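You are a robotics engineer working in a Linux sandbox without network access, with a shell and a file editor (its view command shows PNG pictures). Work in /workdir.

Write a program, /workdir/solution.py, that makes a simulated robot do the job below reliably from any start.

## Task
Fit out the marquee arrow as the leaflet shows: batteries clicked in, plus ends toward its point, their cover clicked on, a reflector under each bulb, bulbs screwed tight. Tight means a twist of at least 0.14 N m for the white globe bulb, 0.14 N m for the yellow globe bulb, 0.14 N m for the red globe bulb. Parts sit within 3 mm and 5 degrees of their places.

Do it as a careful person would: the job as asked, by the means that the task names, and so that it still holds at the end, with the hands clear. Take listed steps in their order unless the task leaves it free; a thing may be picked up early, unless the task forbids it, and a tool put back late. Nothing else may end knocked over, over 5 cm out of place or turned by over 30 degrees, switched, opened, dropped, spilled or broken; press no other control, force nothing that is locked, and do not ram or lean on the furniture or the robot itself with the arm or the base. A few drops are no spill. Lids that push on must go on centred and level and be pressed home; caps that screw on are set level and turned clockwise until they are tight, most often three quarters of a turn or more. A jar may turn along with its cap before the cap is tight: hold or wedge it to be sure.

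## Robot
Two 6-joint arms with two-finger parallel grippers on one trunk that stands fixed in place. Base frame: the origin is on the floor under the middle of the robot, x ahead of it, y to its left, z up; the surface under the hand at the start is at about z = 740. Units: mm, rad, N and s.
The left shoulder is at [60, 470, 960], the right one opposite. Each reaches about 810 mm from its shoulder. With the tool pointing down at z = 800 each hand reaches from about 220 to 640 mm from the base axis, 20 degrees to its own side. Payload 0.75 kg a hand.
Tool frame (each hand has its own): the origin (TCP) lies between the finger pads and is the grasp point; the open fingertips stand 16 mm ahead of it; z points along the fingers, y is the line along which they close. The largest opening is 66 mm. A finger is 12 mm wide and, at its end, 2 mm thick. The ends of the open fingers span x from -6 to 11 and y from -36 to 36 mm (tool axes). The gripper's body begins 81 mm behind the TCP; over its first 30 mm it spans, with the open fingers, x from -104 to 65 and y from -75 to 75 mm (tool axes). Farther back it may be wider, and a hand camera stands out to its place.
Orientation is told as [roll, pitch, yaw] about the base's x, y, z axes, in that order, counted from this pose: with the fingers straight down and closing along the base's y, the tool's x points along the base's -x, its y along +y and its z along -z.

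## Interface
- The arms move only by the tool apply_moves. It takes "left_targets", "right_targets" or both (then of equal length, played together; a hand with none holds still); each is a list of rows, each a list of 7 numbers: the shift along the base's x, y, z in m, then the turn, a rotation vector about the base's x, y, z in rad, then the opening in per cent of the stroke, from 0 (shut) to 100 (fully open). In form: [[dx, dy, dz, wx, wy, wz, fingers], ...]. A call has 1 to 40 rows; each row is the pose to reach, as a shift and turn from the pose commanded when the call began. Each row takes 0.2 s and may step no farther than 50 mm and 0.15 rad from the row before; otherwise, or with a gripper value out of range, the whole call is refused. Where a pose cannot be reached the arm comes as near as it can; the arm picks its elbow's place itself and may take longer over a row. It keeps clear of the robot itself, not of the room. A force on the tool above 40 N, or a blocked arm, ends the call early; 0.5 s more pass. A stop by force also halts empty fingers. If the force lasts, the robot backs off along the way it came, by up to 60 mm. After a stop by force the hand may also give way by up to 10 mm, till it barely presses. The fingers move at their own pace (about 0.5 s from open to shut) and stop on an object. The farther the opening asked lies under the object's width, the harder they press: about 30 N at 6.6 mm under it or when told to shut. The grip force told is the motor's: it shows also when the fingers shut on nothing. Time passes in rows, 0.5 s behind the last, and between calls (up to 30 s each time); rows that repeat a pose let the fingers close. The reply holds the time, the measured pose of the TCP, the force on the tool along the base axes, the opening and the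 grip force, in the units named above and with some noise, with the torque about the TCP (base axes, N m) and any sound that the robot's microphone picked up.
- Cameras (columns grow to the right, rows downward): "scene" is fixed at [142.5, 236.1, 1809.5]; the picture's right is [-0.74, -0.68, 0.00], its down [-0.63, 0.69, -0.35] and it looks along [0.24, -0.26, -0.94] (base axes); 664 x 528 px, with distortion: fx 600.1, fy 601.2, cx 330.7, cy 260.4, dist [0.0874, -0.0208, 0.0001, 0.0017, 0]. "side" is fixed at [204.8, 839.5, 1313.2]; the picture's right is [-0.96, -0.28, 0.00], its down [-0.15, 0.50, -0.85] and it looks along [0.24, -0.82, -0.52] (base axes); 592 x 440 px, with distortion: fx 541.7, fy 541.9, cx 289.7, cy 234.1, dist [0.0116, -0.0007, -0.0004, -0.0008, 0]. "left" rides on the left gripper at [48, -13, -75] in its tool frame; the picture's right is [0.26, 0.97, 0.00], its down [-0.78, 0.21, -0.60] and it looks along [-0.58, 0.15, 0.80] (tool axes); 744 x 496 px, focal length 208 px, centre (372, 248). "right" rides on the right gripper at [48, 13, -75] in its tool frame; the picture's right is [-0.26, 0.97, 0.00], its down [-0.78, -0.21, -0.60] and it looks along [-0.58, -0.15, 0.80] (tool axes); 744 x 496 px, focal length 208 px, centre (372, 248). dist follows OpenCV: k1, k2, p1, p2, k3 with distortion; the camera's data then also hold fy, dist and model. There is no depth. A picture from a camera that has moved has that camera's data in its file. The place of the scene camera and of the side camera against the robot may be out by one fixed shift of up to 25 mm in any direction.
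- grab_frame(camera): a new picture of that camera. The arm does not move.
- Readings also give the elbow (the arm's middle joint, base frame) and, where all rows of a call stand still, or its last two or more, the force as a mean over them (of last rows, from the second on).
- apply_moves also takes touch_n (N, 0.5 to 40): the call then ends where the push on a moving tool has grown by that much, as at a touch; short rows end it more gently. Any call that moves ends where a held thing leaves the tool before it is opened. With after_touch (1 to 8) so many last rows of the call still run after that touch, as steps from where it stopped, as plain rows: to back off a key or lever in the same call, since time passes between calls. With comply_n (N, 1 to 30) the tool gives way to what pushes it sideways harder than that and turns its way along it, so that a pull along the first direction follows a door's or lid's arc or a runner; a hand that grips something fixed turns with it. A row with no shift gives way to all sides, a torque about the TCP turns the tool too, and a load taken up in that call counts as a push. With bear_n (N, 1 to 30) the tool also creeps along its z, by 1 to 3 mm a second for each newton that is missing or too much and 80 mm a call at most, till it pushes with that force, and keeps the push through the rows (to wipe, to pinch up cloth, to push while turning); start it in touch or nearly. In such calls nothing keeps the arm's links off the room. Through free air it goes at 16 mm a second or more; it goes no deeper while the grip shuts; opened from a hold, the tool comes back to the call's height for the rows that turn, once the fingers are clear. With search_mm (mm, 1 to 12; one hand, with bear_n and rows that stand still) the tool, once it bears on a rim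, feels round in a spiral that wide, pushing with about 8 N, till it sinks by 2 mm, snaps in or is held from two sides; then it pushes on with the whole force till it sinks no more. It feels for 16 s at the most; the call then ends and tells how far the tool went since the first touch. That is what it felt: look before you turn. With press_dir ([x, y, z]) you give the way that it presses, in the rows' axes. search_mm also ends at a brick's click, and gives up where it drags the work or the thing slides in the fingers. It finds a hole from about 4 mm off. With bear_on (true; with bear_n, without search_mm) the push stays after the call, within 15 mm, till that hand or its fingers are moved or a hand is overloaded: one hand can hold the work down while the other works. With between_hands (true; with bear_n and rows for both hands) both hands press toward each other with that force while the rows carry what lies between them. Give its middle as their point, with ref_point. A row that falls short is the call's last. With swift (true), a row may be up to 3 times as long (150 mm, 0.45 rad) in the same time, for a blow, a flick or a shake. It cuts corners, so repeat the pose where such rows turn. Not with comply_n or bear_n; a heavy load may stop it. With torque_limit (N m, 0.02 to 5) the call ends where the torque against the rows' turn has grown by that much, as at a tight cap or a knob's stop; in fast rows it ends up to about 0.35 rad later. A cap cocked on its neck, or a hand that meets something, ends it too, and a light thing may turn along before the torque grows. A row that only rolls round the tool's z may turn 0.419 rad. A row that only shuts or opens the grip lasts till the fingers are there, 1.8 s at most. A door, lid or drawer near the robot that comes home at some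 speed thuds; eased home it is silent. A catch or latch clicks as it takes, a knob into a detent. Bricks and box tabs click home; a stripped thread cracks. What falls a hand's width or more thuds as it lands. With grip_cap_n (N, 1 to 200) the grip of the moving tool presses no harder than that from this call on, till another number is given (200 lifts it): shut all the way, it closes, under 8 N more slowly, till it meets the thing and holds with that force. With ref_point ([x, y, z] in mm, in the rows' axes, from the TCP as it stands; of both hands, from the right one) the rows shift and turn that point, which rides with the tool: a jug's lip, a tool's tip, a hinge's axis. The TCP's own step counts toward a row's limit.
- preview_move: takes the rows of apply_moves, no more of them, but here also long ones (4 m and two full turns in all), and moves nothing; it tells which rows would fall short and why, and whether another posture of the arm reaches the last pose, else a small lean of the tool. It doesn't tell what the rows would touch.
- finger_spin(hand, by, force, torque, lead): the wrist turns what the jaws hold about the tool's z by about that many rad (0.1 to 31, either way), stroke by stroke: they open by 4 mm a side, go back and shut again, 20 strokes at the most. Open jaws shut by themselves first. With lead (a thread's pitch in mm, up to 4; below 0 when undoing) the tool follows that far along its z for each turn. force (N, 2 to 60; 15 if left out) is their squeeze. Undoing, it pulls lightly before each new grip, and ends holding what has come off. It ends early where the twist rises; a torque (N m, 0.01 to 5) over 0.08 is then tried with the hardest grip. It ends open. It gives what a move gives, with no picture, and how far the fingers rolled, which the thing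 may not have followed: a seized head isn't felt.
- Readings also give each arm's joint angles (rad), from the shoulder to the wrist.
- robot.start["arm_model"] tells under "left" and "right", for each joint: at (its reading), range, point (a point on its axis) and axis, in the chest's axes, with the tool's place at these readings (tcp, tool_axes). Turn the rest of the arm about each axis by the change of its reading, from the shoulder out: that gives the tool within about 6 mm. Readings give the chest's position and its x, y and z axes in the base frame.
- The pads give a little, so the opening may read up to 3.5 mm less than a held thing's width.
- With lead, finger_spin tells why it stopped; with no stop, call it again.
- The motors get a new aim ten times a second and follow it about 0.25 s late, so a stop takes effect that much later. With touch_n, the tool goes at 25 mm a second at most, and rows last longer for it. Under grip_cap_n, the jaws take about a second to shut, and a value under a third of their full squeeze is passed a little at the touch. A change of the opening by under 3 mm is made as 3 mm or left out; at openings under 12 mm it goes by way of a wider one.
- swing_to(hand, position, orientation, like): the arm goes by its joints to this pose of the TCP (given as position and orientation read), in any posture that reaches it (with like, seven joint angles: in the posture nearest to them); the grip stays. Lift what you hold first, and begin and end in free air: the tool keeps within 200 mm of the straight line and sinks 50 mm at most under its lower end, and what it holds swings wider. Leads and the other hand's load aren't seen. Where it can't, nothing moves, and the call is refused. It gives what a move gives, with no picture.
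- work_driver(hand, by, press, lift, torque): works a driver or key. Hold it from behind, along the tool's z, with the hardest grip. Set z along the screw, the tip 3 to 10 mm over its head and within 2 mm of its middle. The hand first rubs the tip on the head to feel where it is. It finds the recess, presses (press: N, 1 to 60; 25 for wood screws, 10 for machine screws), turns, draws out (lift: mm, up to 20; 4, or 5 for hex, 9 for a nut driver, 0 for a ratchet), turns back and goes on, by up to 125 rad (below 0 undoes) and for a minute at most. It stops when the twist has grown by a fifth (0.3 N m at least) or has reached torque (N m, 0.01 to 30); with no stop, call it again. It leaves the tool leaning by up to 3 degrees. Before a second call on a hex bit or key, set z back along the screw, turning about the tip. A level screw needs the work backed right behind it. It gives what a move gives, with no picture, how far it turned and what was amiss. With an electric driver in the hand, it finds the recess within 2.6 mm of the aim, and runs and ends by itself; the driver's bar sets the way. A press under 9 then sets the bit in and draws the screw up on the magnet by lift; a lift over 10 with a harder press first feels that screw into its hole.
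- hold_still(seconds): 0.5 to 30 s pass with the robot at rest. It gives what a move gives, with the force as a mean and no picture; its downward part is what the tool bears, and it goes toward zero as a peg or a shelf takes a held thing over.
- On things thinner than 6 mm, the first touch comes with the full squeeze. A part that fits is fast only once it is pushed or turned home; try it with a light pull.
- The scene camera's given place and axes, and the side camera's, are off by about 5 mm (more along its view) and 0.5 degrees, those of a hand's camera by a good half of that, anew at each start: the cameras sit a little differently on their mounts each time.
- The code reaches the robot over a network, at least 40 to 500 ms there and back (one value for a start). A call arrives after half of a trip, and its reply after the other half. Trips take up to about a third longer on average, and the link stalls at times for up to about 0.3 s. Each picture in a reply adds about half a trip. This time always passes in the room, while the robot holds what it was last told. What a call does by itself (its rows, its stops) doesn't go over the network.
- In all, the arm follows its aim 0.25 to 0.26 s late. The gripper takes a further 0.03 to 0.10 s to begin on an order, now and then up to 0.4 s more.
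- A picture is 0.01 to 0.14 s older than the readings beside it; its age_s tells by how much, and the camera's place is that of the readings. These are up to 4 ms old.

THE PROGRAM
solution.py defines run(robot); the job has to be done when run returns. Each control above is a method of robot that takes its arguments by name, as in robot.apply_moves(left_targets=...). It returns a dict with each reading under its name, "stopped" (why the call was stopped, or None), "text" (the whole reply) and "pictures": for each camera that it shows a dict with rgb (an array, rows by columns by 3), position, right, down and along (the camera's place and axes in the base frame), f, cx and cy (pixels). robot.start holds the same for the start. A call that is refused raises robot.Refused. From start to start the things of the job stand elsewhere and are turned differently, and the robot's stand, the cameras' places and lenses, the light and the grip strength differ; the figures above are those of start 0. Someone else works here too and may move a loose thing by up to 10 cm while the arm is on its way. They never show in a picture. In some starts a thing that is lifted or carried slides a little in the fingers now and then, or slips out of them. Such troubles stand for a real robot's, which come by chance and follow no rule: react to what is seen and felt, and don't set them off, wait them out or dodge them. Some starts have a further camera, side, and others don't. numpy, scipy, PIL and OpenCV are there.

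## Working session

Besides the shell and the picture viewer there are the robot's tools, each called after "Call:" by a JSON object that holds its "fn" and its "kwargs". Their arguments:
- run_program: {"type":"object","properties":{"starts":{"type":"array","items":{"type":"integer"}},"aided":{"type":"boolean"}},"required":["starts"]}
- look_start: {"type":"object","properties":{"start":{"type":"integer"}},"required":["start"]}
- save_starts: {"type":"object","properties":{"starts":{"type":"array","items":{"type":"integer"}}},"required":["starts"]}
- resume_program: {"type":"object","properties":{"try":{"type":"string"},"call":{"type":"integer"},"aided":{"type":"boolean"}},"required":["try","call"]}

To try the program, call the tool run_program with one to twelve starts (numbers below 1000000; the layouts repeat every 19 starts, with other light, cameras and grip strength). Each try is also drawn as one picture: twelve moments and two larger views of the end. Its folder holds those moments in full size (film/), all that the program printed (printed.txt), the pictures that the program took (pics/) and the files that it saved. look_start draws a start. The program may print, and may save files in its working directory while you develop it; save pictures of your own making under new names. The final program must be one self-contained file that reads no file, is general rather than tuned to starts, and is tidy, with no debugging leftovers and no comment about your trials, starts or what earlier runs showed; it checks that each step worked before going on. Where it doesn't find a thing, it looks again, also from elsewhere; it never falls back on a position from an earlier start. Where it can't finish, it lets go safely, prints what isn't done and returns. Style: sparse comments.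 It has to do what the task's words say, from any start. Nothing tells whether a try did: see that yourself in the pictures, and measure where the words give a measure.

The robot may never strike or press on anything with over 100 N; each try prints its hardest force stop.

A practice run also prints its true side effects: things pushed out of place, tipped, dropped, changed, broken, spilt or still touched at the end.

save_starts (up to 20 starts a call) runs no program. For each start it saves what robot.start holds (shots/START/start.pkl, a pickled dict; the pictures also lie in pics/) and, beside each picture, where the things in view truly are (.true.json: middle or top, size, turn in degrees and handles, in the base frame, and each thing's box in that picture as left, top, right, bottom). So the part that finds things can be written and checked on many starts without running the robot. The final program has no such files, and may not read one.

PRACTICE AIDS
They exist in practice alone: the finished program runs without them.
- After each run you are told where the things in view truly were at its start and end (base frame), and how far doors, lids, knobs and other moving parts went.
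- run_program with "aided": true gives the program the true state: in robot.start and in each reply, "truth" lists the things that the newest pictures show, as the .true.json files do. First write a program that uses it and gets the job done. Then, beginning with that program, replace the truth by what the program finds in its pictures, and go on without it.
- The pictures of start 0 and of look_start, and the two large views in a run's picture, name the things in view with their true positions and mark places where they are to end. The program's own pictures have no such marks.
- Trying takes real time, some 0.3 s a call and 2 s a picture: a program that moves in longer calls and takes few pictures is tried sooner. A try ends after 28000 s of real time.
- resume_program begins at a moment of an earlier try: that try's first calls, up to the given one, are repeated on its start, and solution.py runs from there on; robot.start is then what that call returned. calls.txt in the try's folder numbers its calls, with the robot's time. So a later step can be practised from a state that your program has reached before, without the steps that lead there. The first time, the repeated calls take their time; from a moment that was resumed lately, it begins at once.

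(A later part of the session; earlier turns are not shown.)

Call:
{"fn": "run_program", "kwargs": {"starts": [178,179,180,181,182,183,184,185,186,187,188,189], "aided": false}}

```text
start 178: the program ran to its end; ended at 1342 s after 868 calls; force stops 0; side effects: none; picture: runs/058_start178/film.png
truly, at the start (base frame, mm): red marquee arrow middle [431.0, 21.0, 752.0], turned -88.0 degrees; silver reflector middle [370.0, 454.0, 752.0], turned 88.0 degrees; silver reflector middle [368.0, 376.0, 752.0], turned 88.0 degrees; silver reflector middle [366.0, 298.0, 752.0], turned 88.0 degrees; silver reflector middle [498.0, 404.0, 752.0], turned 165.0 degrees; silver reflector middle [465.0, 320.0, 752.0], turned -173.0 degrees; green battery middle [285.0, 448.0, 751.0], turned -92.0 degrees; green battery middle [283.0, 378.0, 751.0], turned 88.0 degrees; green battery middle [281.0, 308.0, 751.0], turned -92.0 degrees; battery cover middle [285.0, -270.0, 754.0], turned 168.0 degrees; white globe bulb middle [383.0, -345.0, 775.0], turned 90.0 degrees; white globe bulb middle [648.0, -305.0, 755.0], turned 91.0 degrees; yellow globe bulb middle [473.0, -379.0, 775.0], turned 90.0 degrees; yellow globe bulb middle [383.0, -265.0, 775.0], turned 90.0 degrees; red globe bulb middle [555.0, -215.0, 755.0], turned 69.0 degrees; bulb tray middle [383.0, -305.0, 749.0], turned -90.0 degrees
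truly, at the end (base frame, mm): red marquee arrow middle [399.0, 17.0, 752.0], turned -76.0 degrees; silver reflector middle [382.0, 82.0, 753.0], turned -78.0 degrees; silver reflector middle [400.0, 15.0, 753.0], turned -7.0 degrees; silver reflector middle [457.0, -27.0, 753.0], turned 103.0 degrees; silver reflector middle [427.0, -92.0, 753.0], turned 60.0 degrees; silver reflector middle [369.0, -48.0, 753.0], turned 100.0 degrees; green battery middle [366.0, 150.0, 756.0], turned -76.0 degrees; green battery middle [383.0, 155.0, 757.0], turned -76.0 degrees; green battery middle [348.0, 146.0, 757.0], turned -77.0 degrees; battery cover middle [366.0, 150.0, 769.0], turned 104.0 degrees; white globe bulb middle [400.0, 15.0, 781.0], turned -95.0 degrees; white globe bulb middle [383.0, 82.0, 781.0], turned 36.0 degrees; yellow globe bulb middle [457.0, -27.0, 781.0], turned -85.0 degrees; yellow globe bulb middle [369.0, -49.0, 781.0], turned -93.0 degrees; red globe bulb middle [427.0, -92.0, 781.0], turned -50.0 degrees; reflector tray middle [393.0, 374.0, 746.0], turned -91.0 degrees

start 179: the program ran to its end; ended at 1239 s after 758 calls; force stops 0; side effects: none; picture: runs/058_start179/film.png
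truly, at the start (base frame, mm): red marquee arrow middle [448.0, -83.0, 752.0], turned -166.0 degrees; silver reflector middle [419.0, 329.0, 752.0], turned 94.0 degrees; silver reflector middle [425.0, 251.0, 752.0], turned 94.0 degrees; silver reflector middle [430.0, 173.0, 752.0], turned 94.0 degrees; silver reflector middle [548.0, 322.0, 752.0], turned -94.0 degrees; silver reflector middle [564.0, 198.0, 752.0], turned -61.0 degrees; green battery middle [335.0, 315.0, 751.0], turned -86.0 degrees; green battery middle [340.0, 245.0, 751.0], turned 94.0 degrees; green battery middle [345.0, 175.0, 751.0], turned -86.0 degrees; battery cover middle [375.0, -371.0, 754.0], turned 37.0 degrees; white globe bulb middle [461.0, -449.0, 775.0], turned 97.0 degrees; white globe bulb middle [536.0, -325.0, 775.0], turned 97.0 degrees; yellow globe bulb middle [554.0, -472.0, 775.0], turned 97.0 degrees; yellow globe bulb middle [451.0, -370.0, 775.0], turned 97.0 degrees; red globe bulb middle [624.0, -284.0, 755.0], turned -1.0 degrees; bulb tray middle [456.0, -409.0, 749.0], turned -83.0 degrees
truly, at the end (base frame, mm): red marquee arrow middle [425.0, -81.0, 752.0], turned -171.0 degrees; silver reflector middle [492.0, -70.0, 753.0], turned 24.0 degrees; silver reflector middle [423.0, -82.0, 753.0], turned 5.0 degrees; silver reflector middle [377.0, -134.0, 753.0], turned 83.0 degrees; silver reflector middle [364.0, -45.0, 753.0], turned -105.0 degrees; silver reflector middle [315.0, -99.0, 753.0], turned -100.0 degrees; green battery middle [561.0, -60.0, 756.0], turned -172.0 degrees; green battery middle [564.0, -78.0, 756.0], turned -172.0 degrees; green battery middle [559.0, -42.0, 756.0], turned -172.0 degrees; battery cover middle [561.0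, -60.0, 769.0], turned 9.0 degrees; white globe bulb middle [423.0, -82.0, 781.0], turned -53.0 degrees; white globe bulb middle [492.0, -71.0, 781.0], turned -75.0 degrees; yellow globe bulb middle [377.0, -135.0, 781.0], turned -53.0 degrees; yellow globe bulb middle [363.0, -46.0, 781.0], turned -54.0 degrees; red globe bulb middle [314.0, -99.0, 781.0], turned -115.0 degrees; bulb tray middle [454.0, -409.0, 749.0], turned -83.0 degrees

start 180: the program ran to its end; ended at 1229 s after 772 calls; force stops 0; side effects: none; picture: runs/058_start180/film.png
truly, at the start (base frame, mm): red marquee arrow middle [532.0, -72.0, 752.0], turned 87.0 degrees; silver reflector middle [475.0, 347.0, 752.0], turned 88.0 degrees; silver reflector middle [473.0, 269.0, 752.0], turned 88.0 degrees; silver reflector middle [470.0, 191.0, 752.0], turned 88.0 degrees; silver reflector middle [569.0, 308.0, 752.0], turned 88.0 degrees; silver reflector middle [588.0, 201.0, 752.0], turned -137.0 degrees; green battery middle [390.0, 341.0, 751.0], turned -92.0 degrees; green battery middle [388.0, 271.0, 751.0], turned 88.0 degrees; green battery middle [385.0, 201.0, 751.0], turned -92.0 degrees; battery cover middle [410.0, -401.0, 754.0], turned -91.0 degrees; white globe bulb middle [497.0, -443.0, 775.0], turned 89.0 degrees; white globe bulb middle [651.0, -500.0, 755.0], turned 166.0 degrees; yellow globe bulb middle [586.0, -479.0, 775.0], turned 89.0 degrees; yellow globe bulb middle [498.0, -363.0, 775.0], turned 89.0 degrees; red globe bulb middle [587.0, -405.0, 775.0], turned 89.0 degrees; bulb tray middle [497.0, -403.0, 749.0], turned -91.0 degrees
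truly, at the end (base frame, mm): red marquee arrow middle [512.0, -60.0, 752.0], turned 91.0 degrees; silver reflector middle [512.0, -57.0, 753.0], turned 178.0 degrees; silver reflector middle [513.0, -128.0, 753.0], turned 168.0 degrees; silver reflector middle [466.0, -5.0, 753.0], turned -162.0 degrees; silver reflector middle [510.0, 52.0, 753.0], turned -62.0 degrees; silver reflector middle [556.0, -4.0, 753.0], turned 113.0 degrees; green battery middle [515.0, -198.0, 756.0], turned 92.0 degrees; green battery middle [497.0, -198.0, 756.0], turned 91.0 degrees; green battery middle [533.0, -198.0, 756.0], turned 92.0 degrees; battery cover middle [515.0, -198.0, 769.0], turned -88.0 degrees; white globe bulb middle [513.0, -128.0, 781.0], turned -118.0 degrees; white globe bulb middle [512.0, -58.0, 781.0], turned -15.0 degrees; yellow globe bulb middle [466.0, -5.0, 781.0], turned -100.0 degrees; yellow globe bulb middle [556.0, -3.0, 781.0], turned -111.0 degrees; red globe bulb middle [509.0, 52.0, 781.0], turned -91.0 degrees; bulb tray middle [495.0, -403.0, 749.0], turned -91.0 degrees

start 181: the program ran to its end; ended at 1978 s after 973 calls; force stops 0; side effects: none; picture: runs/058_start181/film.png
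truly, at the start (base frame, mm): red marquee arrow middle [575.0, 42.0, 752.0], turned -91.0 degrees; silver reflector middle [513.0, 443.0, 752.0], turned 90.0 degrees; silver reflector middle [513.0, 365.0, 752.0], turned 90.0 degrees; silver reflector middle [513.0, 287.0, 752.0], turned 90.0 degrees; silver reflector middle [608.0, 407.0, 752.0], turned 90.0 degrees; silver reflector middle [608.0, 323.0, 752.0], turned 90.0 degrees; green battery middle [428.0, 435.0, 751.0], turned -90.0 degrees; green battery middle [428.0, 365.0, 751.0], turned 90.0 degrees; green battery middle [428.0, 295.0, 751.0], turned -90.0 degrees; battery cover middle [463.0, -307.0, 754.0], turned -90.0 degrees; white globe bulb middle [538.0, -345.0, 775.0], turned 90.0 degrees; white globe bulb middle [523.0, -164.0, 766.0], turned 90.0 degrees; yellow globe bulb middle [628.0, -379.0, 775.0], turned 90.0 degrees; yellow globe bulb middle [538.0, -265.0, 775.0], turned 90.0 degrees; red globe bulb middle [628.0, -305.0, 775.0], turned 90.0 degrees; reflector tray middle [538.0, 365.0, 746.0], turned -90.0 degrees
truly, at the end (base frame, mm): red marquee arrow middle [568.0, 32.0, 752.0], turned -86.0 degrees; silver reflector middle [563.0, 99.0, 753.0], turned 34.0 degrees; silver reflector middle [568.0, 29.0, 753.0], turned -37.0 degrees; silver reflector middle [616.0, -21.0, 753.0], turned 143.0 degrees; silver reflector middle [526.0, -27.0, 753.0], turned -14.0 degrees; silver reflector middle [575.0, -81.0, 753.0], turned 43.0 degrees; green battery middle [559.0, 170.0, 756.0], turned -86.0 degrees; green battery middle [577.0, 171.0, 756.0], turned -87.0 degrees; green battery middle [541.0, 168.0, 756.0], turned -87.0 degrees; battery cover middle [559.0, 170.0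, 769.0], turned 94.0 degrees; white globe bulb middle [564.0, 100.0, 781.0], turned -136.0 degrees; white globe bulb middle [568.0, 30.0, 781.0], turned 28.0 degrees; yellow globe bulb middle [616.0, -21.0, 781.0], turned -36.0 degrees; yellow globe bulb middle [526.0, -27.0, 781.0], turned -46.0 degrees; red globe bulb middle [575.0, -80.0, 781.0], turned -57.0 degrees; reflector tray middle [537.0, 365.0, 746.0], turned -90.0 degrees

start 182: the program ran to its end; ended at 1393 s after 870 calls; force stops 0; side effects: none; picture: runs/058_start182/film.png
truly, at the start (base frame, mm): red marquee arrow middle [492.0, 47.0, 752.0], turned 180.0 degrees; silver reflector middle [473.0, 416.0, 752.0], turned 92.0 degrees; silver reflector middle [476.0, 338.0, 752.0], turned 92.0 degrees; silver reflector middle [479.0, 260.0, 752.0], turned 92.0 degrees; silver reflector middle [569.0, 384.0, 752.0], turned 92.0 degrees; silver reflector middle [611.0, 280.0, 752.0], turned 36.0 degrees; green battery middle [388.0, 405.0, 751.0], turned -88.0 degrees; green battery middle [391.0, 335.0, 751.0], turned 92.0 degrees; green battery middle [394.0, 265.0, 751.0], turned -88.0 degrees; battery cover middle [403.0, -309.0, 754.0], turned -89.0 degrees; white globe bulb middle [491.0, -348.0, 775.0], turned 91.0 degrees; white globe bulb middle [464.0, -154.0, 755.0], turned -100.0 degrees; yellow globe bulb middle [581.0, -380.0, 775.0], turned 91.0 degrees; yellow globe bulb middle [489.0, -268.0, 775.0], turned 91.0 degrees; red globe bulb middle [425.0, -225.0, 759.0], turned -8.0 degrees; reflector tray middle [501.0, 339.0, 746.0], turned -88.0 degrees
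truly, at the end (base frame, mm): red marquee arrow middle [486.0, 35.0, 752.0], turned 176.0 degrees; silver reflector middle [553.0, 29.0, 753.0], turned 149.0 degrees; silver reflector middle [483.0, 35.0, 753.0], turned 77.0 degrees; silver reflector middle [427.0, -5.0, 753.0], turned 169.0 degrees; silver reflector middle [432.0, 84.0, 753.0], turned 58.0 degrees; silver reflector middle [374.0, 43.0, 753.0], turned -17.0 degrees; green battery middle [623.0, 24.0, 756.0], turned 176.0 degrees; green battery middle [622.0, 6.0, 756.0], turned 176.0 degrees; green battery middle [625.0, 42.0, 756.0], turned 175.0 degrees; battery cover middle [623.0, 24.0, 769.0], turned -4.0 degrees; white globe bulb middle [553.0, 30.0, 781.0], turned -73.0 degrees; white globe bulb middle [484.0, 35.0, 781.0], turned -19.0 degrees; yellow globe bulb middle [426.0, -6.0, 781.0], turned -53.0 degrees; yellow globe bulb middle [433.0, 84.0, 781.0], turned -63.0 degrees; red globe bulb middle [374.0, 44.0, 781.0], turned 167.0 degrees; reflector tray middle [501.0, 339.0, 746.0], turned -88.0 degrees
Trying again: stopped in row 6 (left hand): the held thing left the tool; the commanded pose is now the measured one

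start 183: the program ran to its end; ended at 1146 s after 733 calls; force stops 0; side effects: none; picture: runs/058_start183/film.png
truly, at the start (base frame, mm): red marquee arrow middle [462.0, 35.0, 752.0], turned -94.0 degrees; silver reflector middle [421.0, 476.0, 752.0], turned 89.0 degrees; silver reflector middle [419.0, 398.0, 752.0], turned 89.0 degrees; silver reflector middle [418.0, 320.0, 752.0], turned 89.0 degrees; silver reflector middle [515.0, 439.0, 752.0], turned 89.0 degrees; silver reflector middle [514.0, 355.0, 752.0], turned 89.0 degrees; green battery middle [335.0, 469.0, 751.0], turned -91.0 degrees; green battery middle [334.0, 399.0, 751.0], turned 89.0 degrees; green battery middle [333.0, 329.0, 751.0], turned -91.0 degrees; battery cover middle [351.0, -305.0, 754.0], turned -90.0 degrees; white globe bulb middle [438.0, -345.0, 775.0], turned 90.0 degrees; white globe bulb middle [636.0, -259.0, 755.0], turned 15.0 degrees; yellow globe bulb middle [528.0, -379.0, 775.0], turned 90.0 degrees; yellow globe bulb middle [438.0, -265.0, 775.0], turned 90.0 degrees; red globe bulb middle [528.0, -305.0, 775.0], turned 90.0 degrees; reflector tray middle [444.0, 398.0, 746.0], turned -91.0 degrees
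truly, at the end (base frame, mm): red marquee arrow middle [449.0, 14.0, 752.0], turned -101.0 degrees; silver reflector middle [462.0, 81.0, 753.0], turned 98.0 degrees; silver reflector middle [449.0, 12.0, 753.0], turned 148.0 degrees; silver reflector middle [483.0, -50.0, 753.0], turned -111.0 degrees; silver reflector middle [395.0, -33.0, 753.0], turned 139.0 degrees; silver reflector middle [428.0, -96.0, 753.0], turned 115.0 degrees; green battery middle [476.0, 149.0, 756.0], turned -102.0 degrees; green battery middle [494.0, 146.0, 756.0], turned -102.0 degrees; green battery middle [459.0, 153.0, 756.0], turned -102.0 degrees; battery cover middle [476.0, 149.0, 769.0], turned -102.0 degrees; white globe bulb middle [449.0, 12.0, 781.0], turned 20.0 degrees; white globe bulb middle [463.0, 81.0, 781.0], turned 37.0 degrees; yellow globe bulb middle [483.0, -50.0, 781.0], turned 30.0 degrees; yellow globe bulb middle [394.0, -32.0, 781.0], turned 17.0 degrees; red globe bulb middle [427.0, -96.0, 781.0], turned 39.0 degrees; reflector tray middle [443.0, 398.0, 746.0], turned -91.0 degrees

start 184: the program ran to its end; ended at 1706 s after 1118 calls; force stops 0; side effects: none; picture: runs/058_start184/film.png
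truly, at the start (base frame, mm): red marquee arrow middle [527.0, -133.0, 752.0], turned -90.0 degrees; silver reflector middle [471.0, 300.0, 752.0], turned 90.0 degrees; silver reflector middle [471.0, 222.0, 752.0], turned 90.0 degrees; silver reflector middle [472.0, 144.0, 752.0], turned 90.0 degrees; silver reflector middle [566.0, 264.0, 752.0], turned 90.0 degrees; silver reflector middle [604.0, 181.0, 752.0], turned -35.0 degrees; green battery middle [386.0, 292.0, 751.0], turned -90.0 degrees; green battery middle [386.0, 222.0, 751.0], turned 90.0 degrees; green battery middle [387.0, 152.0, 751.0], turned -90.0 degrees; battery cover middle [399.0, -459.0, 754.0], turned -91.0 degrees; white globe bulb middle [485.0, -500.0, 775.0], turned 89.0 degrees; white globe bulb middle [681.0, -369.0, 755.0], turned 163.0 degrees; yellow globe bulb middle [575.0, -535.0, 775.0], turned 89.0 degrees; yellow globe bulb middle [486.0, -420.0, 775.0], turned 89.0 degrees; red globe bulb middle [576.0, -461.0, 775.0], turned 89.0 degrees; reflector tray middle [496.0, 222.0, 746.0], turned -90.0 degrees
truly, at the end (base frame, mm): red marquee arrow middle [518.0, -133.0, 752.0], turned -97.0 degrees; silver reflector middle [526.0, -66.0, 753.0], turned 85.0 degrees; silver reflector middle [517.0, -135.0, 753.0], turned 91.0 degrees; silver reflector middle [555.0, -195.0, 753.0], turned 34.0 degrees; silver reflector middle [467.0, -183.0, 753.0], turned 162.0 degrees; silver reflector middle [503.0, -245.0, 753.0], turned 7.0 degrees; green battery middle [554.0, 1.0, 756.0], turned -99.0 degrees; green battery middle [536.0, 4.0, 756.0], turned -97.0 degrees; green battery middle [518.0, 6.0, 756.0], turned -98.0 degrees; battery cover middle [536.0, 4.0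, 769.0], turned 83.0 degrees; white globe bulb middle [518.0, -135.0, 781.0], turned 76.0 degrees; white globe bulb middle [527.0, -66.0, 781.0], turned -172.0 degrees; yellow globe bulb middle [555.0, -195.0, 781.0], turned 79.0 degrees; yellow globe bulb middle [466.0, -183.0, 781.0], turned 71.0 degrees; red globe bulb middle [504.0, -244.0, 781.0], turned 86.0 degrees; bulb tray middle [484.0, -460.0, 749.0], turned -91.0 degrees
Trying again: the battery keeps sliding in the fingers
Trying again: the battery cannot be put in as it is held
Trying again: the cover is not where it was seen
Trying again: the reflector cannot be put in as it is held
Trying again: the white bulb is not where it was seen

start 185: the program ran to its end; ended at 1295 s after 877 calls; force stops 0; side effects: none; picture: runs/058_start185/film.png
truly, at the start (base frame, mm): red marquee arrow middle [454.0, -16.0, 752.0], turned -169.0 degrees; silver reflector middle [427.0, 423.0, 752.0], turned 84.0 degrees; silver reflector middle [419.0, 346.0, 752.0], turned 84.0 degrees; silver reflector middle [410.0, 268.0, 752.0], turned 84.0 degrees; silver reflector middle [546.0, 371.0, 752.0], turned 170.0 degrees; silver reflector middle [508.0, 293.0, 752.0], turned 84.0 degrees; green battery middle [342.0, 425.0, 751.0], turned -96.0 degrees; green battery middle [334.0, 355.0, 751.0], turned 84.0 degrees; green battery middle [326.0, 285.0, 751.0], turned -96.0 degrees; battery cover middle [353.0, -253.0, 754.0], turned 49.0 degrees; white globe bulb middle [449.0, -349.0, 775.0], turned 94.0 degrees; white globe bulb middle [532.0, -229.0, 775.0], turned 94.0 degrees; yellow globe bulb middle [541.0, -377.0, 775.0], turned 94.0 degrees; yellow globe bulb middle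 [444.0, -269.0, 775.0], turned 94.0 degrees; red globe bulb middle [601.0, -189.0, 755.0], turned 79.0 degrees; bulb tray middle [446.0, -309.0, 749.0], turned -86.0 degrees
truly, at the end (base frame, mm): red marquee arrow middle [427.0, -12.0, 752.0], turned -175.0 degrees; silver reflector middle [495.0, -6.0, 753.0], turned 167.0 degrees; silver reflector middle [424.0, -12.0, 753.0], turned 68.0 degrees; silver reflector middle [375.0, -61.0, 753.0], turned 179.0 degrees; silver reflector middle [315.0, -22.0, 753.0], turned 125.0 degrees; silver reflector middle [367.0, 28.0, 753.0], turned 78.0 degrees; green battery middle [564.0, 1.0, 756.0], turned -175.0 degrees; green battery middle [566.0, -17.0, 756.0], turned -174.0 degrees; green battery middle [563.0, 19.0, 756.0], turned -175.0 degrees; battery cover middle [564.0, 1.0, 769.0], turned -174.0 degrees; white globe bulb middle [425.0, -12.0, 781.0], turned -21.0 degrees; white globe bulb middle [495.0, -5.0, 781.0], turned -46.0 degrees; yellow globe bulb middle [376.0, -62.0, 781.0], turned -21.0 degrees; yellow globe bulb middle [367.0, 28.0, 781.0], turned -32.0 degrees; red globe bulb middle [316.0, -22.0, 781.0], turned -28.0 degrees; reflector tray middle [441.0, 343.0, 746.0], turned -96.0 degrees
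Trying again: the battery cannot be put in as it is held

start 186: the program ran to its end; ended at 1478 s after 968 calls; force stops 0; side effects: none; picture: runs/058_start186/film.png
truly, at the start (base frame, mm): red marquee arrow middle [508.0, 11.0, 752.0], turned 172.0 degrees; silver reflector middle [474.0, 422.0, 752.0], turned 92.0 degrees; silver reflector middle [476.0, 344.0, 752.0], turned 92.0 degrees; silver reflector middle [478.0, 266.0, 752.0], turned 92.0 degrees; silver reflector middle [570.0, 388.0, 752.0], turned 92.0 degrees; silver reflector middle [572.0, 304.0, 752.0], turned 92.0 degrees; green battery middle [389.0, 412.0, 751.0], turned -88.0 degrees; green battery middle [391.0, 342.0, 751.0], turned 92.0 degrees; green battery middle [393.0, 272.0, 751.0], turned -88.0 degrees; battery cover middle [401.0, -305.0, 754.0], turned -90.0 degrees; white globe bulb middle [488.0, -345.0, 775.0], turned 90.0 degrees; white globe bulb middle [727.0, -312.0, 755.0], turned 176.0 degrees; yellow globe bulb middle [578.0, -379.0, 775.0], turned 90.0 degrees; yellow globe bulb middle [488.0, -265.0, 775.0], turned 90.0 degrees; red globe bulb middle [448.0, -208.0, 766.0], turned -117.0 degrees; bulb tray middle [488.0, -305.0, 749.0], turned -90.0 degrees
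truly, at the end (base frame, mm): red marquee arrow middle [490.0, 1.0, 752.0], turned 167.0 degrees; silver reflector middle [557.0, -14.0, 753.0], turned 128.0 degrees; silver reflector middle [488.0, 2.0, 753.0], turned 127.0 degrees; silver reflector middle [425.0, -29.0, 753.0], turned 167.0 degrees; silver reflector middle [446.0, 58.0, 753.0], turned 49.0 degrees; silver reflector middle [381.0, 27.0, 753.0], turned 167.0 degrees; green battery middle [624.0, -31.0, 756.0], turned 167.0 degrees; green battery middle [620.0, -48.0, 756.0], turned 166.0 degrees; green battery middle [628.0, -13.0, 756.0], turned 167.0 degrees; battery cover middle [624.0, -31.0, 769.0], turned 167.0 degrees; white globe bulb middle [488.0, 2.0, 781.0], turned -63.0 degrees; white globe bulb middle [556.0, -14.0, 781.0], turned -57.0 degrees; yellow globe bulb middle [425.0, -30.0, 781.0], turned -63.0 degrees; yellow globe bulb middle [446.0, 58.0, 781.0], turned -73.0 degrees; red globe bulb middle [381.0, 27.0, 781.0], turned -2.0 degrees; reflector tray middle [501.0, 345.0, 746.0], turned -88.0 degrees
Trying again: the battery cannot be put in as it is held

start 187: the program ran to its end; ended at 1373 s after 831 calls; force stops 0; side effects: none; picture: runs/058_start187/film.png
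truly, at the start (base frame, mm): red marquee arrow middle [472.0, 77.0, 752.0], turned -85.0 degrees; silver reflector middle [421.0, 498.0, 752.0], turned 91.0 degrees; silver reflector middle [422.0, 420.0, 752.0], turned 91.0 degrees; silver reflector middle [423.0, 342.0, 752.0], turned 91.0 degrees; silver reflector middle [516.0, 463.0, 752.0], turned 91.0 degrees; silver reflector middle [517.0, 379.0, 752.0], turned 91.0 degrees; green battery middle [336.0, 489.0, 751.0], turned -89.0 degrees; green battery middle [337.0, 419.0, 751.0], turned 91.0 degrees; green battery middle [338.0, 349.0, 751.0], turned -89.0 degrees; battery cover middle [366.0, -213.0, 754.0], turned -91.0 degrees; white globe bulb middle [438.0, -295.0, 775.0], turned 90.0 degrees; white globe bulb middle [528.0, -181.0, 775.0], turned 90.0 degrees; yellow globe bulb middle [528.0, -329.0, 775.0], turned 90.0 degrees; yellow globe bulb middle [438.0, -215.0, 775.0], turned 90.0 degrees; red globe bulb middle [688.0, -272.0, 755.0], turned -170.0 degrees; reflector tray middle [447.0, 420.0, 746.0], turned -89.0 degrees
truly, at the end (base frame, mm): red marquee arrow middle [453.0, 60.0, 752.0], turned -79.0 degrees; silver reflector middle [440.0, 126.0, 753.0], turned -78.0 degrees; silver reflector middle [454.0, 57.0, 753.0], turned -17.0 degrees; silver reflector middle [508.0, 13.0, 753.0], turned -120.0 degrees; silver reflector middle [420.0, -4.0, 753.0], turned -17.0 degrees; silver reflector middle [475.0, -51.0, 753.0], turned 38.0 degrees; green battery middle [427.0, 196.0, 756.0], turned -79.0 degrees; green battery middle [445.0, 199.0, 756.0], turned -80.0 degrees; green battery middle [409.0, 192.0, 757.0], turned -80.0 degrees; battery cover middle [427.0, 196.0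, 769.0], turned 101.0 degrees; white globe bulb middle [454.0, 58.0, 781.0], turned -128.0 degrees; white globe bulb middle [440.0, 127.0, 781.0], turned -119.0 degrees; yellow globe bulb middle [508.0, 14.0, 781.0], turned -39.0 degrees; yellow globe bulb middle [420.0, -3.0, 781.0], turned -45.0 degrees; red globe bulb middle [475.0, -50.0, 781.0], turned -170.0 degrees; reflector tray middle [447.0, 421.0, 746.0], turned -89.0 degrees

start 188: the program ran to its end; ended at 1466 s after 930 calls; force stops 0; side effects: none; picture: runs/058_start188/film.png
truly, at the start (base frame, mm): red marquee arrow middle [429.0, 44.0, 752.0], turned -90.0 degrees; silver reflector middle [375.0, 462.0, 752.0], turned 87.0 degrees; silver reflector middle [371.0, 384.0, 752.0], turned 87.0 degrees; silver reflector middle [367.0, 306.0, 752.0], turned 87.0 degrees; silver reflector middle [468.0, 421.0, 752.0], turned 87.0 degrees; silver reflector middle [464.0, 337.0, 752.0], turned 87.0 degrees; green battery middle [290.0, 458.0, 751.0], turned -93.0 degrees; green battery middle [286.0, 388.0, 751.0], turned 87.0 degrees; green battery middle [283.0, 318.0, 751.0], turned -93.0 degrees; battery cover middle [325.0, -304.0, 754.0], turned -86.0 degrees; white globe bulb middle [415.0, -338.0, 775.0], turned 93.0 degrees; white globe bulb middle [362.0, -289.0, 766.0], turned -8.0 degrees; yellow globe bulb middle [507.0, -367.0, 775.0], turned 93.0 degrees; yellow globe bulb middle [411.0, -259.0, 775.0], turned 93.0 degrees; red globe bulb middle [537.0, -273.0, 773.0], turned -113.0 degrees; reflector tray middle [396.0, 383.0, 746.0], turned -93.0 degrees
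truly, at the end (base frame, mm): red marquee arrow middle [409.0, 33.0, 752.0], turned -92.0 degrees; silver reflector middle [411.0, 100.0, 753.0], turned -96.0 degrees; silver reflector middle [408.0, 30.0, 753.0], turned -26.0 degrees; silver reflector middle [451.0, -25.0, 753.0], turned 76.0 degrees; silver reflector middle [404.0, -80.0, 753.0], turned -44.0 degrees; silver reflector middle [362.0, -22.0, 753.0], turned -28.0 degrees; green battery middle [414.0, 171.0, 756.0], turned -93.0 degrees; green battery middle [432.0, 170.0, 756.0], turned -93.0 degrees; green battery middle [396.0, 171.0, 756.0], turned -93.0 degrees; battery cover middle [414.0, 171.0, 769.0], turned -92.0 degrees; white globe bulb middle [411.0, 101.0, 781.0], turned -89.0 degrees; white globe bulb middle [409.0, 31.0, 781.0], turned -164.0 degrees; yellow globe bulb middle [452.0, -25.0, 781.0], turned -98.0 degrees; yellow globe bulb middle [362.0, -22.0, 781.0], turned -119.0 degrees; red globe bulb middle [405.0, -79.0, 781.0], turned 25.0 degrees; reflector tray middle [396.0, 383.0, 746.0], turned -93.0 degrees

start 189: the program ran to its end; ended at 1248 s after 776 calls; force stops 0; side effects: none; picture: runs/058_start189/film.png
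truly, at the start (base frame, mm): red marquee arrow middle [453.0, -77.0, 752.0], turned -91.0 degrees; silver reflector middle [376.0, 377.0, 752.0], turned 84.0 degrees; silver reflector middle [367.0, 300.0, 752.0], turned 84.0 degrees; silver reflector middle [359.0, 222.0, 752.0], turned 84.0 degrees; silver reflector middle [467.0, 293.0, 752.0], turned -139.0 degrees; silver reflector middle [485.0, 216.0, 752.0], turned 163.0 degrees; green battery middle [290.0, 378.0, 751.0], turned -96.0 degrees; green battery middle [283.0, 309.0, 751.0], turned 84.0 degrees; green battery middle [275.0, 239.0, 751.0], turned -96.0 degrees; battery cover middle [308.0, -358.0, 754.0], turned -48.0 degrees; white globe bulb middle [388.0, -445.0, 775.0], turned 90.0 degrees; white globe bulb middle [560.0, -434.0, 755.0], turned -75.0 degrees; yellow globe bulb middle [478.0, -479.0, 775.0], turned 90.0 degrees; yellow globe bulb middle [388.0, -365.0, 775.0], turned 90.0 degrees; red globe bulb middle [478.0, -405.0, 775.0], turned 90.0 degrees; reflector tray middle [392.0, 297.0, 746.0], turned -96.0 degrees
truly, at the end (base frame, mm): red marquee arrow middle [438.0, -66.0, 752.0], turned -98.0 degrees; silver reflector middle [447.0, 1.0, 753.0], turned 16.0 degrees; silver reflector middle [437.0, -68.0, 753.0], turned -154.0 degrees; silver reflector middle [474.0, -128.0, 753.0], turned -105.0 degrees; silver reflector middle [385.0, -115.0, 753.0], turned -88.0 degrees; silver reflector middle [422.0, -177.0, 753.0], turned 131.0 degrees; green battery middle [458.0, 70.0, 756.0], turned -99.0 degrees; green battery middle [476.0, 68.0, 756.0], turned -99.0 degrees; green battery middle [440.0, 73.0, 756.0], turned -99.0 degrees; battery cover middle [458.0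, 70.0, 769.0], turned 82.0 degrees; white globe bulb middle [448.0, 1.0, 781.0], turned -28.0 degrees; white globe bulb middle [437.0, -68.0, 781.0], turned -130.0 degrees; yellow globe bulb middle [474.0, -128.0, 781.0], turned -39.0 degrees; yellow globe bulb middle [385.0, -115.0, 781.0], turned -39.0 degrees; red globe bulb middle [421.0, -177.0, 781.0], turned -29.0 degrees; bulb tray middle [386.0, -405.0, 749.0], turned -90.0 degrees
Trying again: the reflector is not where it was seen
```

```bash
cd /workdir && cmp solution.py tmp/final_058.py && echo "same file" && for r in runs/058_start*; do echo "$r: $(wc -l < $r/printed.txt) lines; snaps $(grep -c -i 'snap' $r/calls.txt) cracks $(grep -c -i 'crack' $r/calls.txt) thuds $(grep -c -i 'thud' $r/calls.txt)"; done; ls runs/058_start182 runs/058_start182/film; sed -n 1,5p runs/058_start182/calls.txt | cut -c1-200
```

```text
same file
runs/058_start178: 0 lines; snaps 0 cracks 0 thuds 0
runs/058_start179: 0 lines; snaps 0 cracks 0 thuds 0
runs/058_start180: 0 lines; snaps 0 cracks 0 thuds 0
runs/058_start181: 0 lines; snaps 0 cracks 0 thuds 0
runs/058_start182: 1 lines; snaps 0 cracks 0 thuds 0
runs/058_start183: 0 lines; snaps 0 cracks 0 thuds 0
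runs/058_start184: 5 lines; snaps 0 cracks 0 thuds 0
runs/058_start185: 1 lines; snaps 0 cracks 0 thuds 0
runs/058_start186: 1 lines; snaps 0 cracks 0 thuds 0
runs/058_start187: 0 lines; snaps 0 cracks 0 thuds 0
runs/058_start188: 0 lines; snaps 0 cracks 0 thuds 0
runs/058_start189: 1 lines; snaps 0 cracks 0 thuds 0
runs/058_start182:
calls.txt
film
film.png
pics
printed.txt
solution.py

runs/058_start182/film:
00_0s.png
01_48s.png
02_93s.png
03_175s.png
04_273s.png
05_385s.png
06_528s.png
07_658s.png
08_800s.png
09_1018s.png
10_1258s.png
11_1393s.png
1 3.4 s apply_moves
2 6.8 s apply_moves
3 6.8 s grab_frame
4 12.6 s apply_moves
5 12.7 s grab_frame
```

View /workdir/runs/058_start182/film.png

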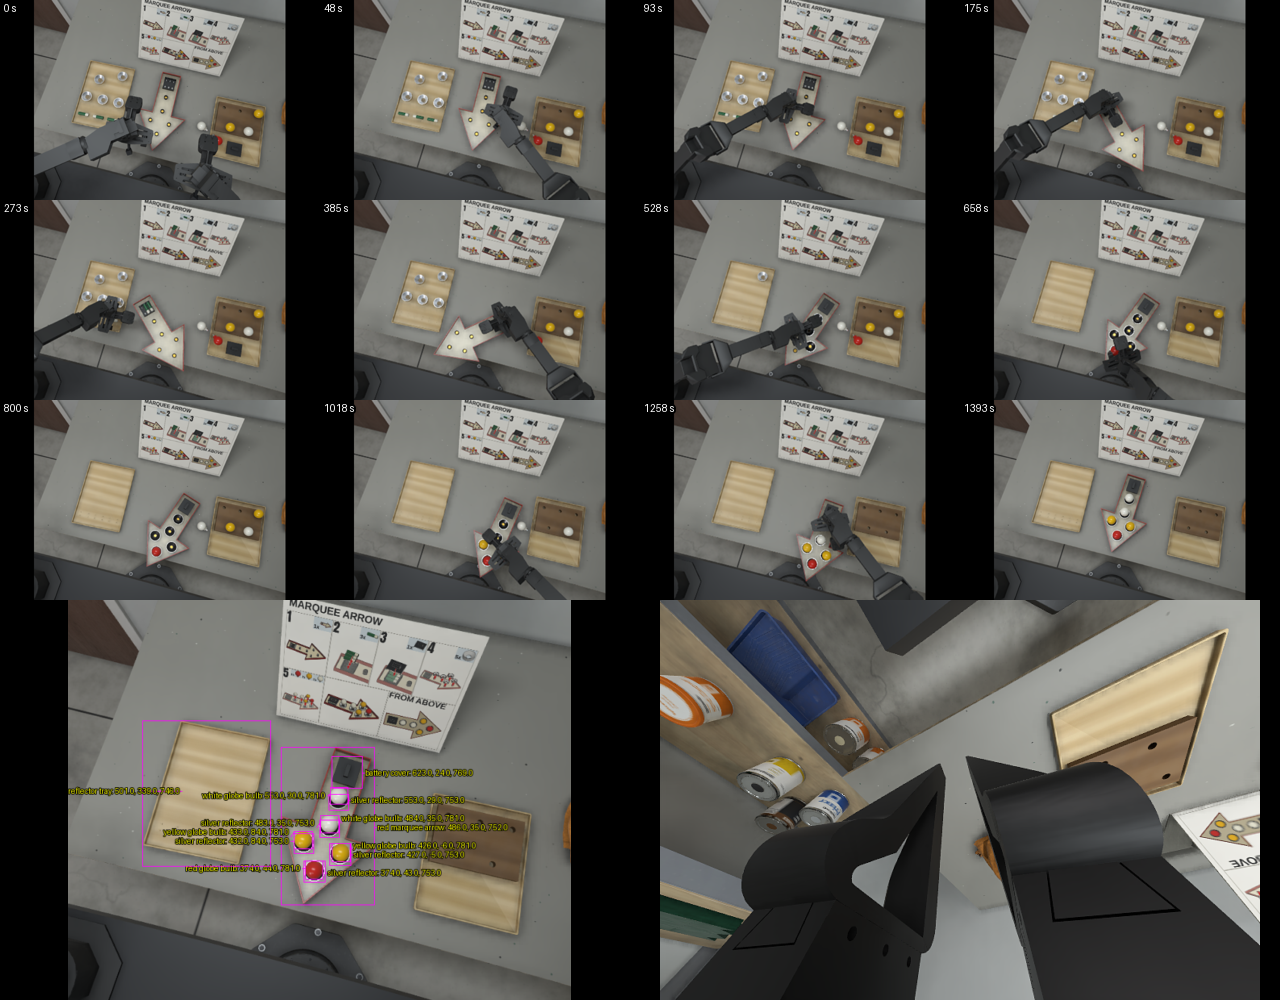

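```bash
cd /workdir && python3 - <<'EOF'
import glob, cv2, numpy as np
ims=[]
for r in sorted(glob.glob('runs/058_start*')):
    im=cv2.imread(sorted(glob.glob(r+'/film/*.png'))[-1])
    im=cv2.resize(im,(420,334),interpolation=cv2.INTER_AREA)
    cv2.putText(im,r[-3:],(5,22),0,0.8,(0,255,0),2); ims.append(im)
cv2.imwrite('tmp/ends.png',np.vstack([np.hstack(ims[i:i+4]) for i in (0,4,8)]))
EOF
ls runs/058_start182/pics | grep "scene.png" | tr '\n' ' '; echo; ls runs/058_start182/pics | grep png | sed -n 14,75p | tr '\n' ' '
```

```text
000_scene.png 004_scene.png 041_scene.png 042_scene.png 043_scene.png 044_scene.png 060_scene.png 061_scene.png 077_scene.png 240_scene.png 256_scene.png 335_scene.png 349_scene.png 566_scene.png 579_scene.png 912_scene.png 923_scene.png 
030_right.png 032_right.png 035_right.png 037_right.png 041_scene.png 042_scene.png 043_scene.png 044_scene.png 047_left.png 060_scene.png 061_scene.png 064_left.png 077_scene.png 080_left.png 084_left.png 088_left.png 091_left.png 093_left.png 102_left.png 106_left.png 119_left.png 124_left.png 130_left.png 133_left.png 135_left.png 146_left.png 153_left.png 161_left.png 168_left.png 175_left.png 177_left.png 185_left.png 189_left.png 205_left.png 209_left.png 214_left.png 216_left.png 218_left.png 225_left.png 229_left.png 240_scene.png 242_left.png 256_scene.png 258_right.png 262_right.png 267_right.png 269_right.png 271_right.png 287_left.png 291_left.png 295_left.png 298_left.png 300_left.png 309_left.png 311_left.png 315_left.png 320_left.png 322_left.png 324_left.png 333_left.png 335_scene.png 337_left.png 
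```

View /workdir/tmp/ends.png

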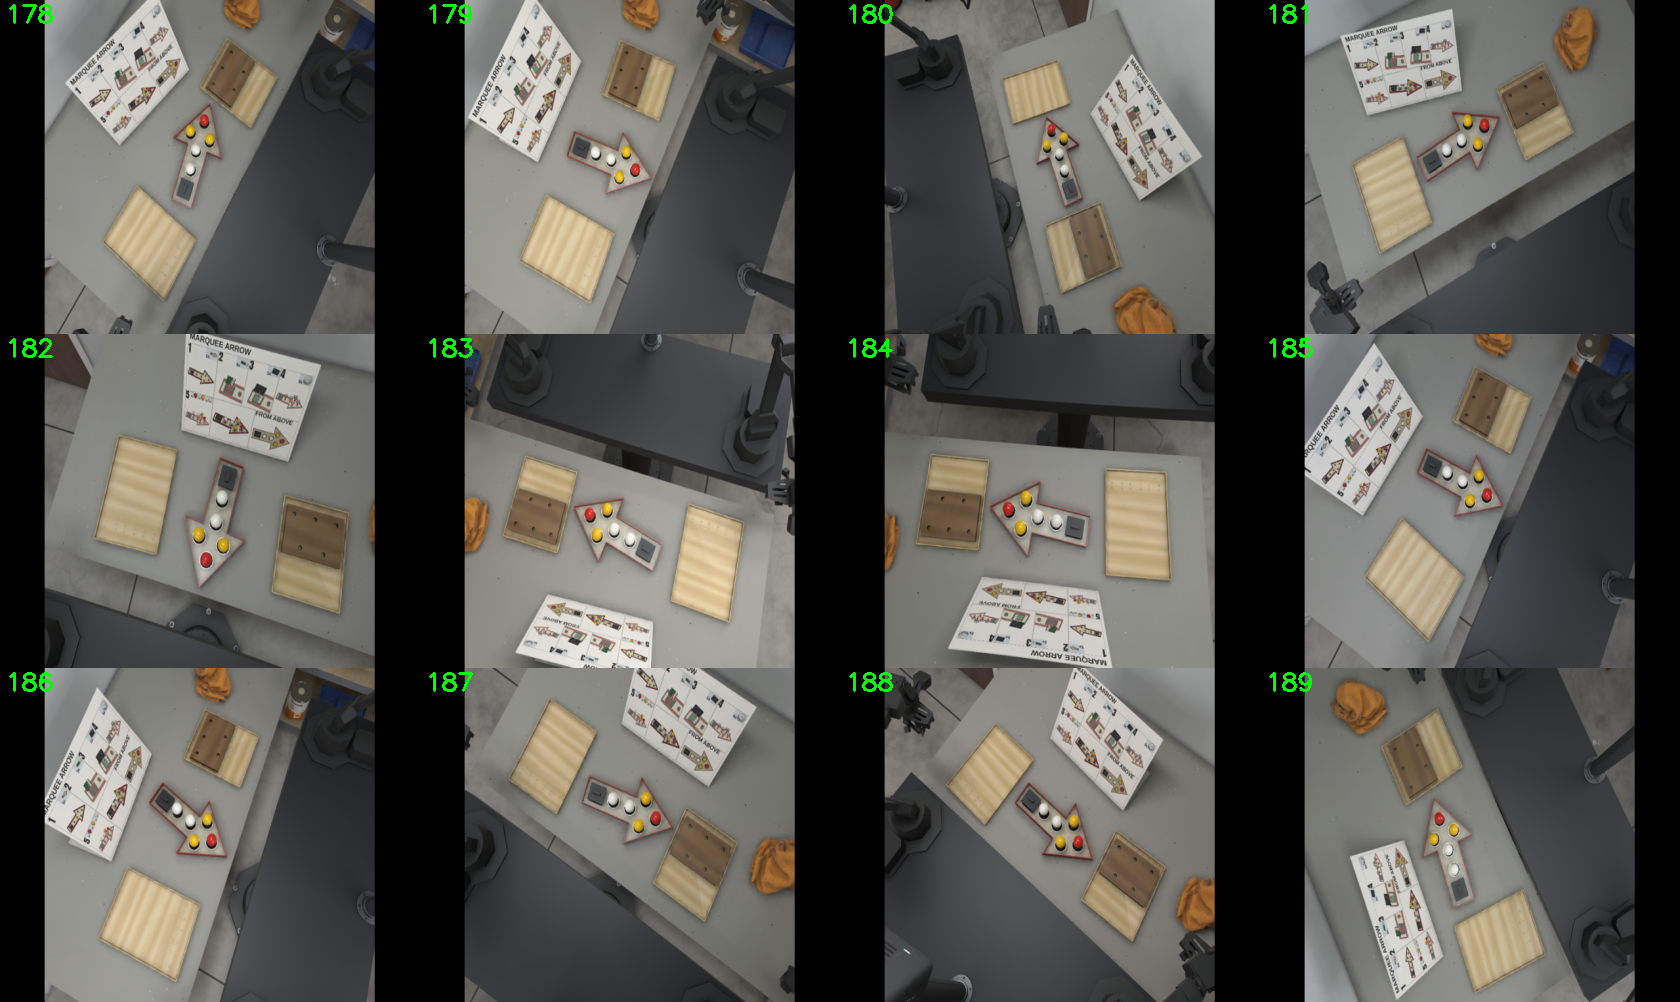

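```bash
cd /workdir && python3 - <<'EOF'
import cv2, numpy as np
ims=[]
for n in ('322_left','324_left','333_left','335_scene','337_left','349_scene'):
    im=cv2.resize(cv2.imread(f'runs/058_start182/pics/{n}.png'),(500,360),interpolation=cv2.INTER_AREA)
    cv2.putText(im,n,(5,22),0,0.7,(0,255,0),2); ims.append(im)
cv2.imwrite('tmp/slip.png',np.vstack([np.hstack(ims[i:i+3]) for i in (0,3)]))
EOF
grep -n "#" solution.py | grep -v "^[0-9]*:# ----" | cut -c1-170; grep -n -i "trial\|start [0-9]\|debug\|todo" solution.py
```

```text
22:PLATE_FRONT, PLATE_TOP = 177.0, 834.0  # the plate that the arms stand on
328:            if self.chain.span(self.tool) < self.SPAN + 6:  # a stretched arm's joints are too ill defined
746:# Frames: battery, z to its plus end from its middle; bulb, z away from its base from the
747:# globe's middle; reflector and cover, z up from the foot, the cover's x along its handle.
980:# Colours against the table's grey: ranges of log(red / green), log(blue / green), log(brightness).
1110:MARGIN = 0.06  # room kept under a point of the hand, per mm that it lies from the tool's origin
1113:# Balls, as x, y, z and radius in its own frame, that together hold a part.
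1321:        # A touch can set a loose part rolling, so its distance counts half.
1386:# point: the part's point that lies on the pads, at pad. rest: the height of its origin on the ground.
1387:# Heights over its seat: at rim a part that misses is caught; it is lowered toward aim; below through it has entered.
1394:# Holds for a part in a tight spot: a point on its axis, its width there, and the angle from the axis to the closing line.
1503:    # Taking a part
1694:    # Putting it in or down
1805:        # The cover is looked at beside the battery box, as their dark edges are hard to tell apart.
1873:                # An end that is caught on the slot's wall tips up; the nub at the plus end is caught lower down.
1926:    # Screwing a bulb in
2054:    # Sliding the arrow
2065:        # Feet that are off the table catch on its edge unless their end of the arrow is raised.
2126:# Views of the arrow for calibration: place on the arrow, height, yaw, lean and roll.
2152:    # Getting to know the table
2275:    # The work
```

View /workdir/tmp/slip.png

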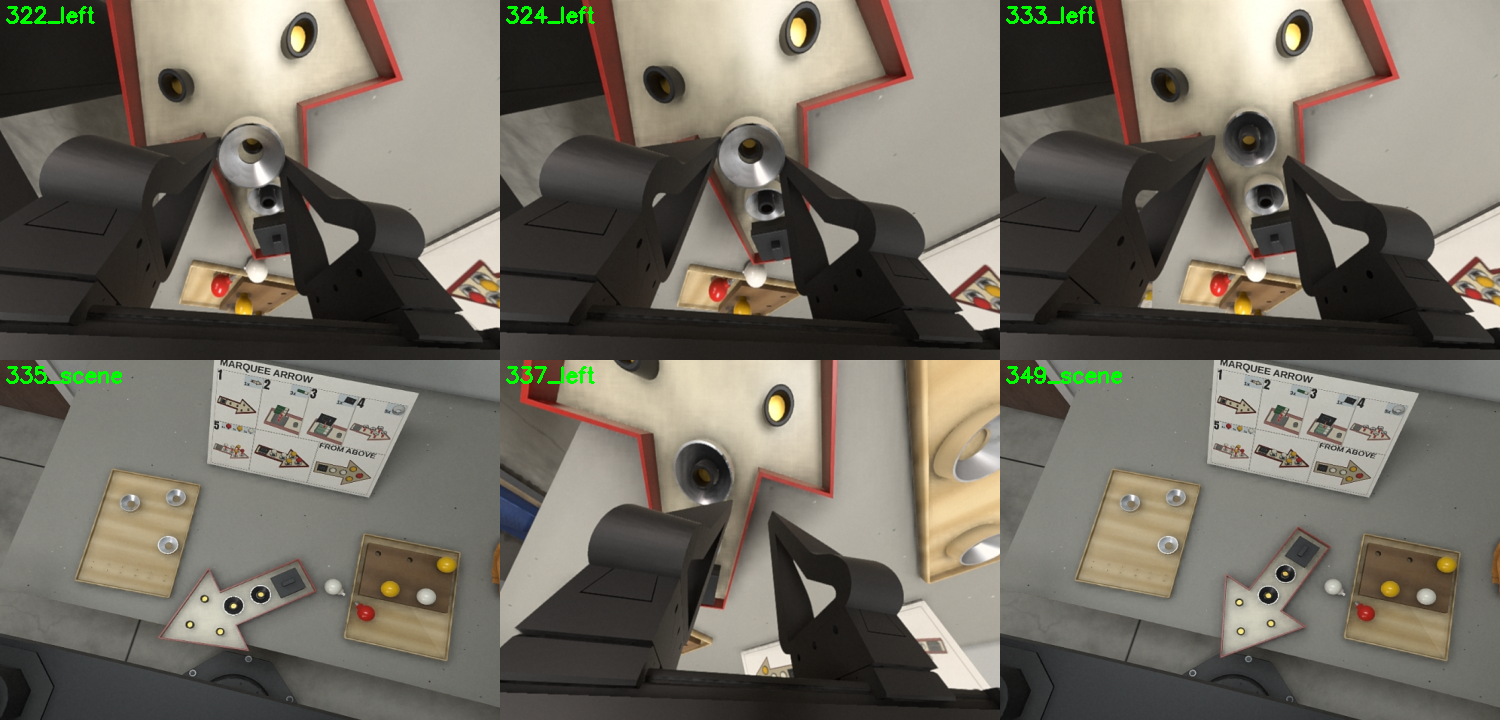

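```bash
cd /workdir && python3 - <<'EOF'
import cv2, numpy as np
ims=[]
for n in ('044_scene','047_left','060_scene','077_scene'):
    im=cv2.resize(cv2.imread(f'runs/058_start182/pics/{n}.png'),(480,360),interpolation=cv2.INTER_AREA)
    cv2.putText(im,n,(5,22),0,0.7,(0,255,0),2); ims.append(im)
cv2.imwrite('tmp/slip2.png',np.vstack([np.hstack(ims[i:i+2]) for i in (0,2)]))
EOF
cmp solution.py runs/058_start189/solution.py && echo "solution.py is the file that ran"
```

```text
solution.py is the file that ran
```

View /workdir/tmp/slip2.png

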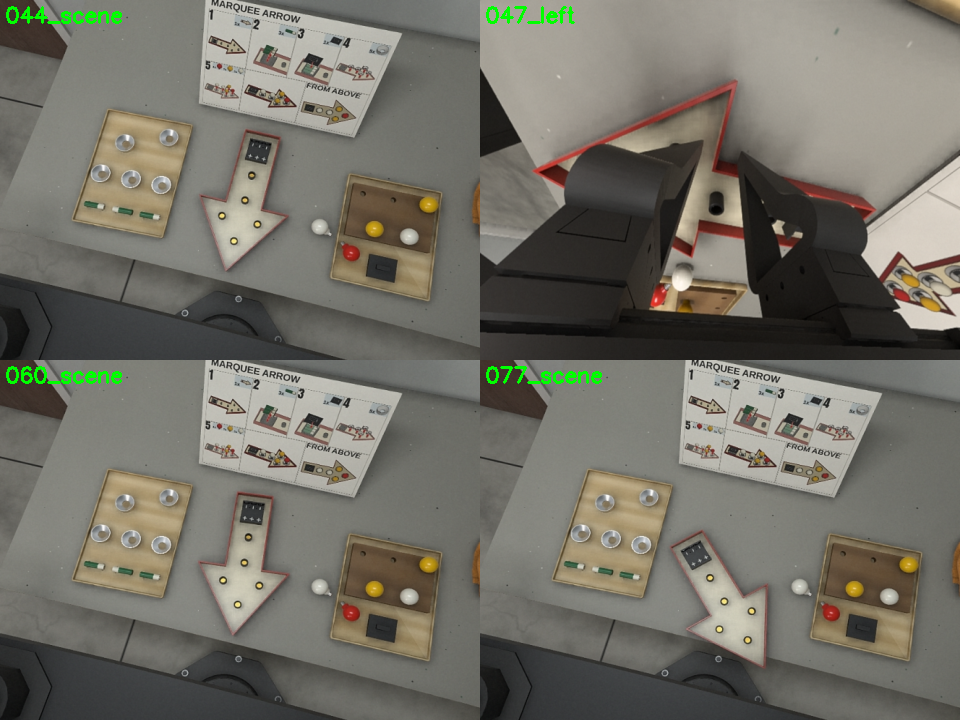

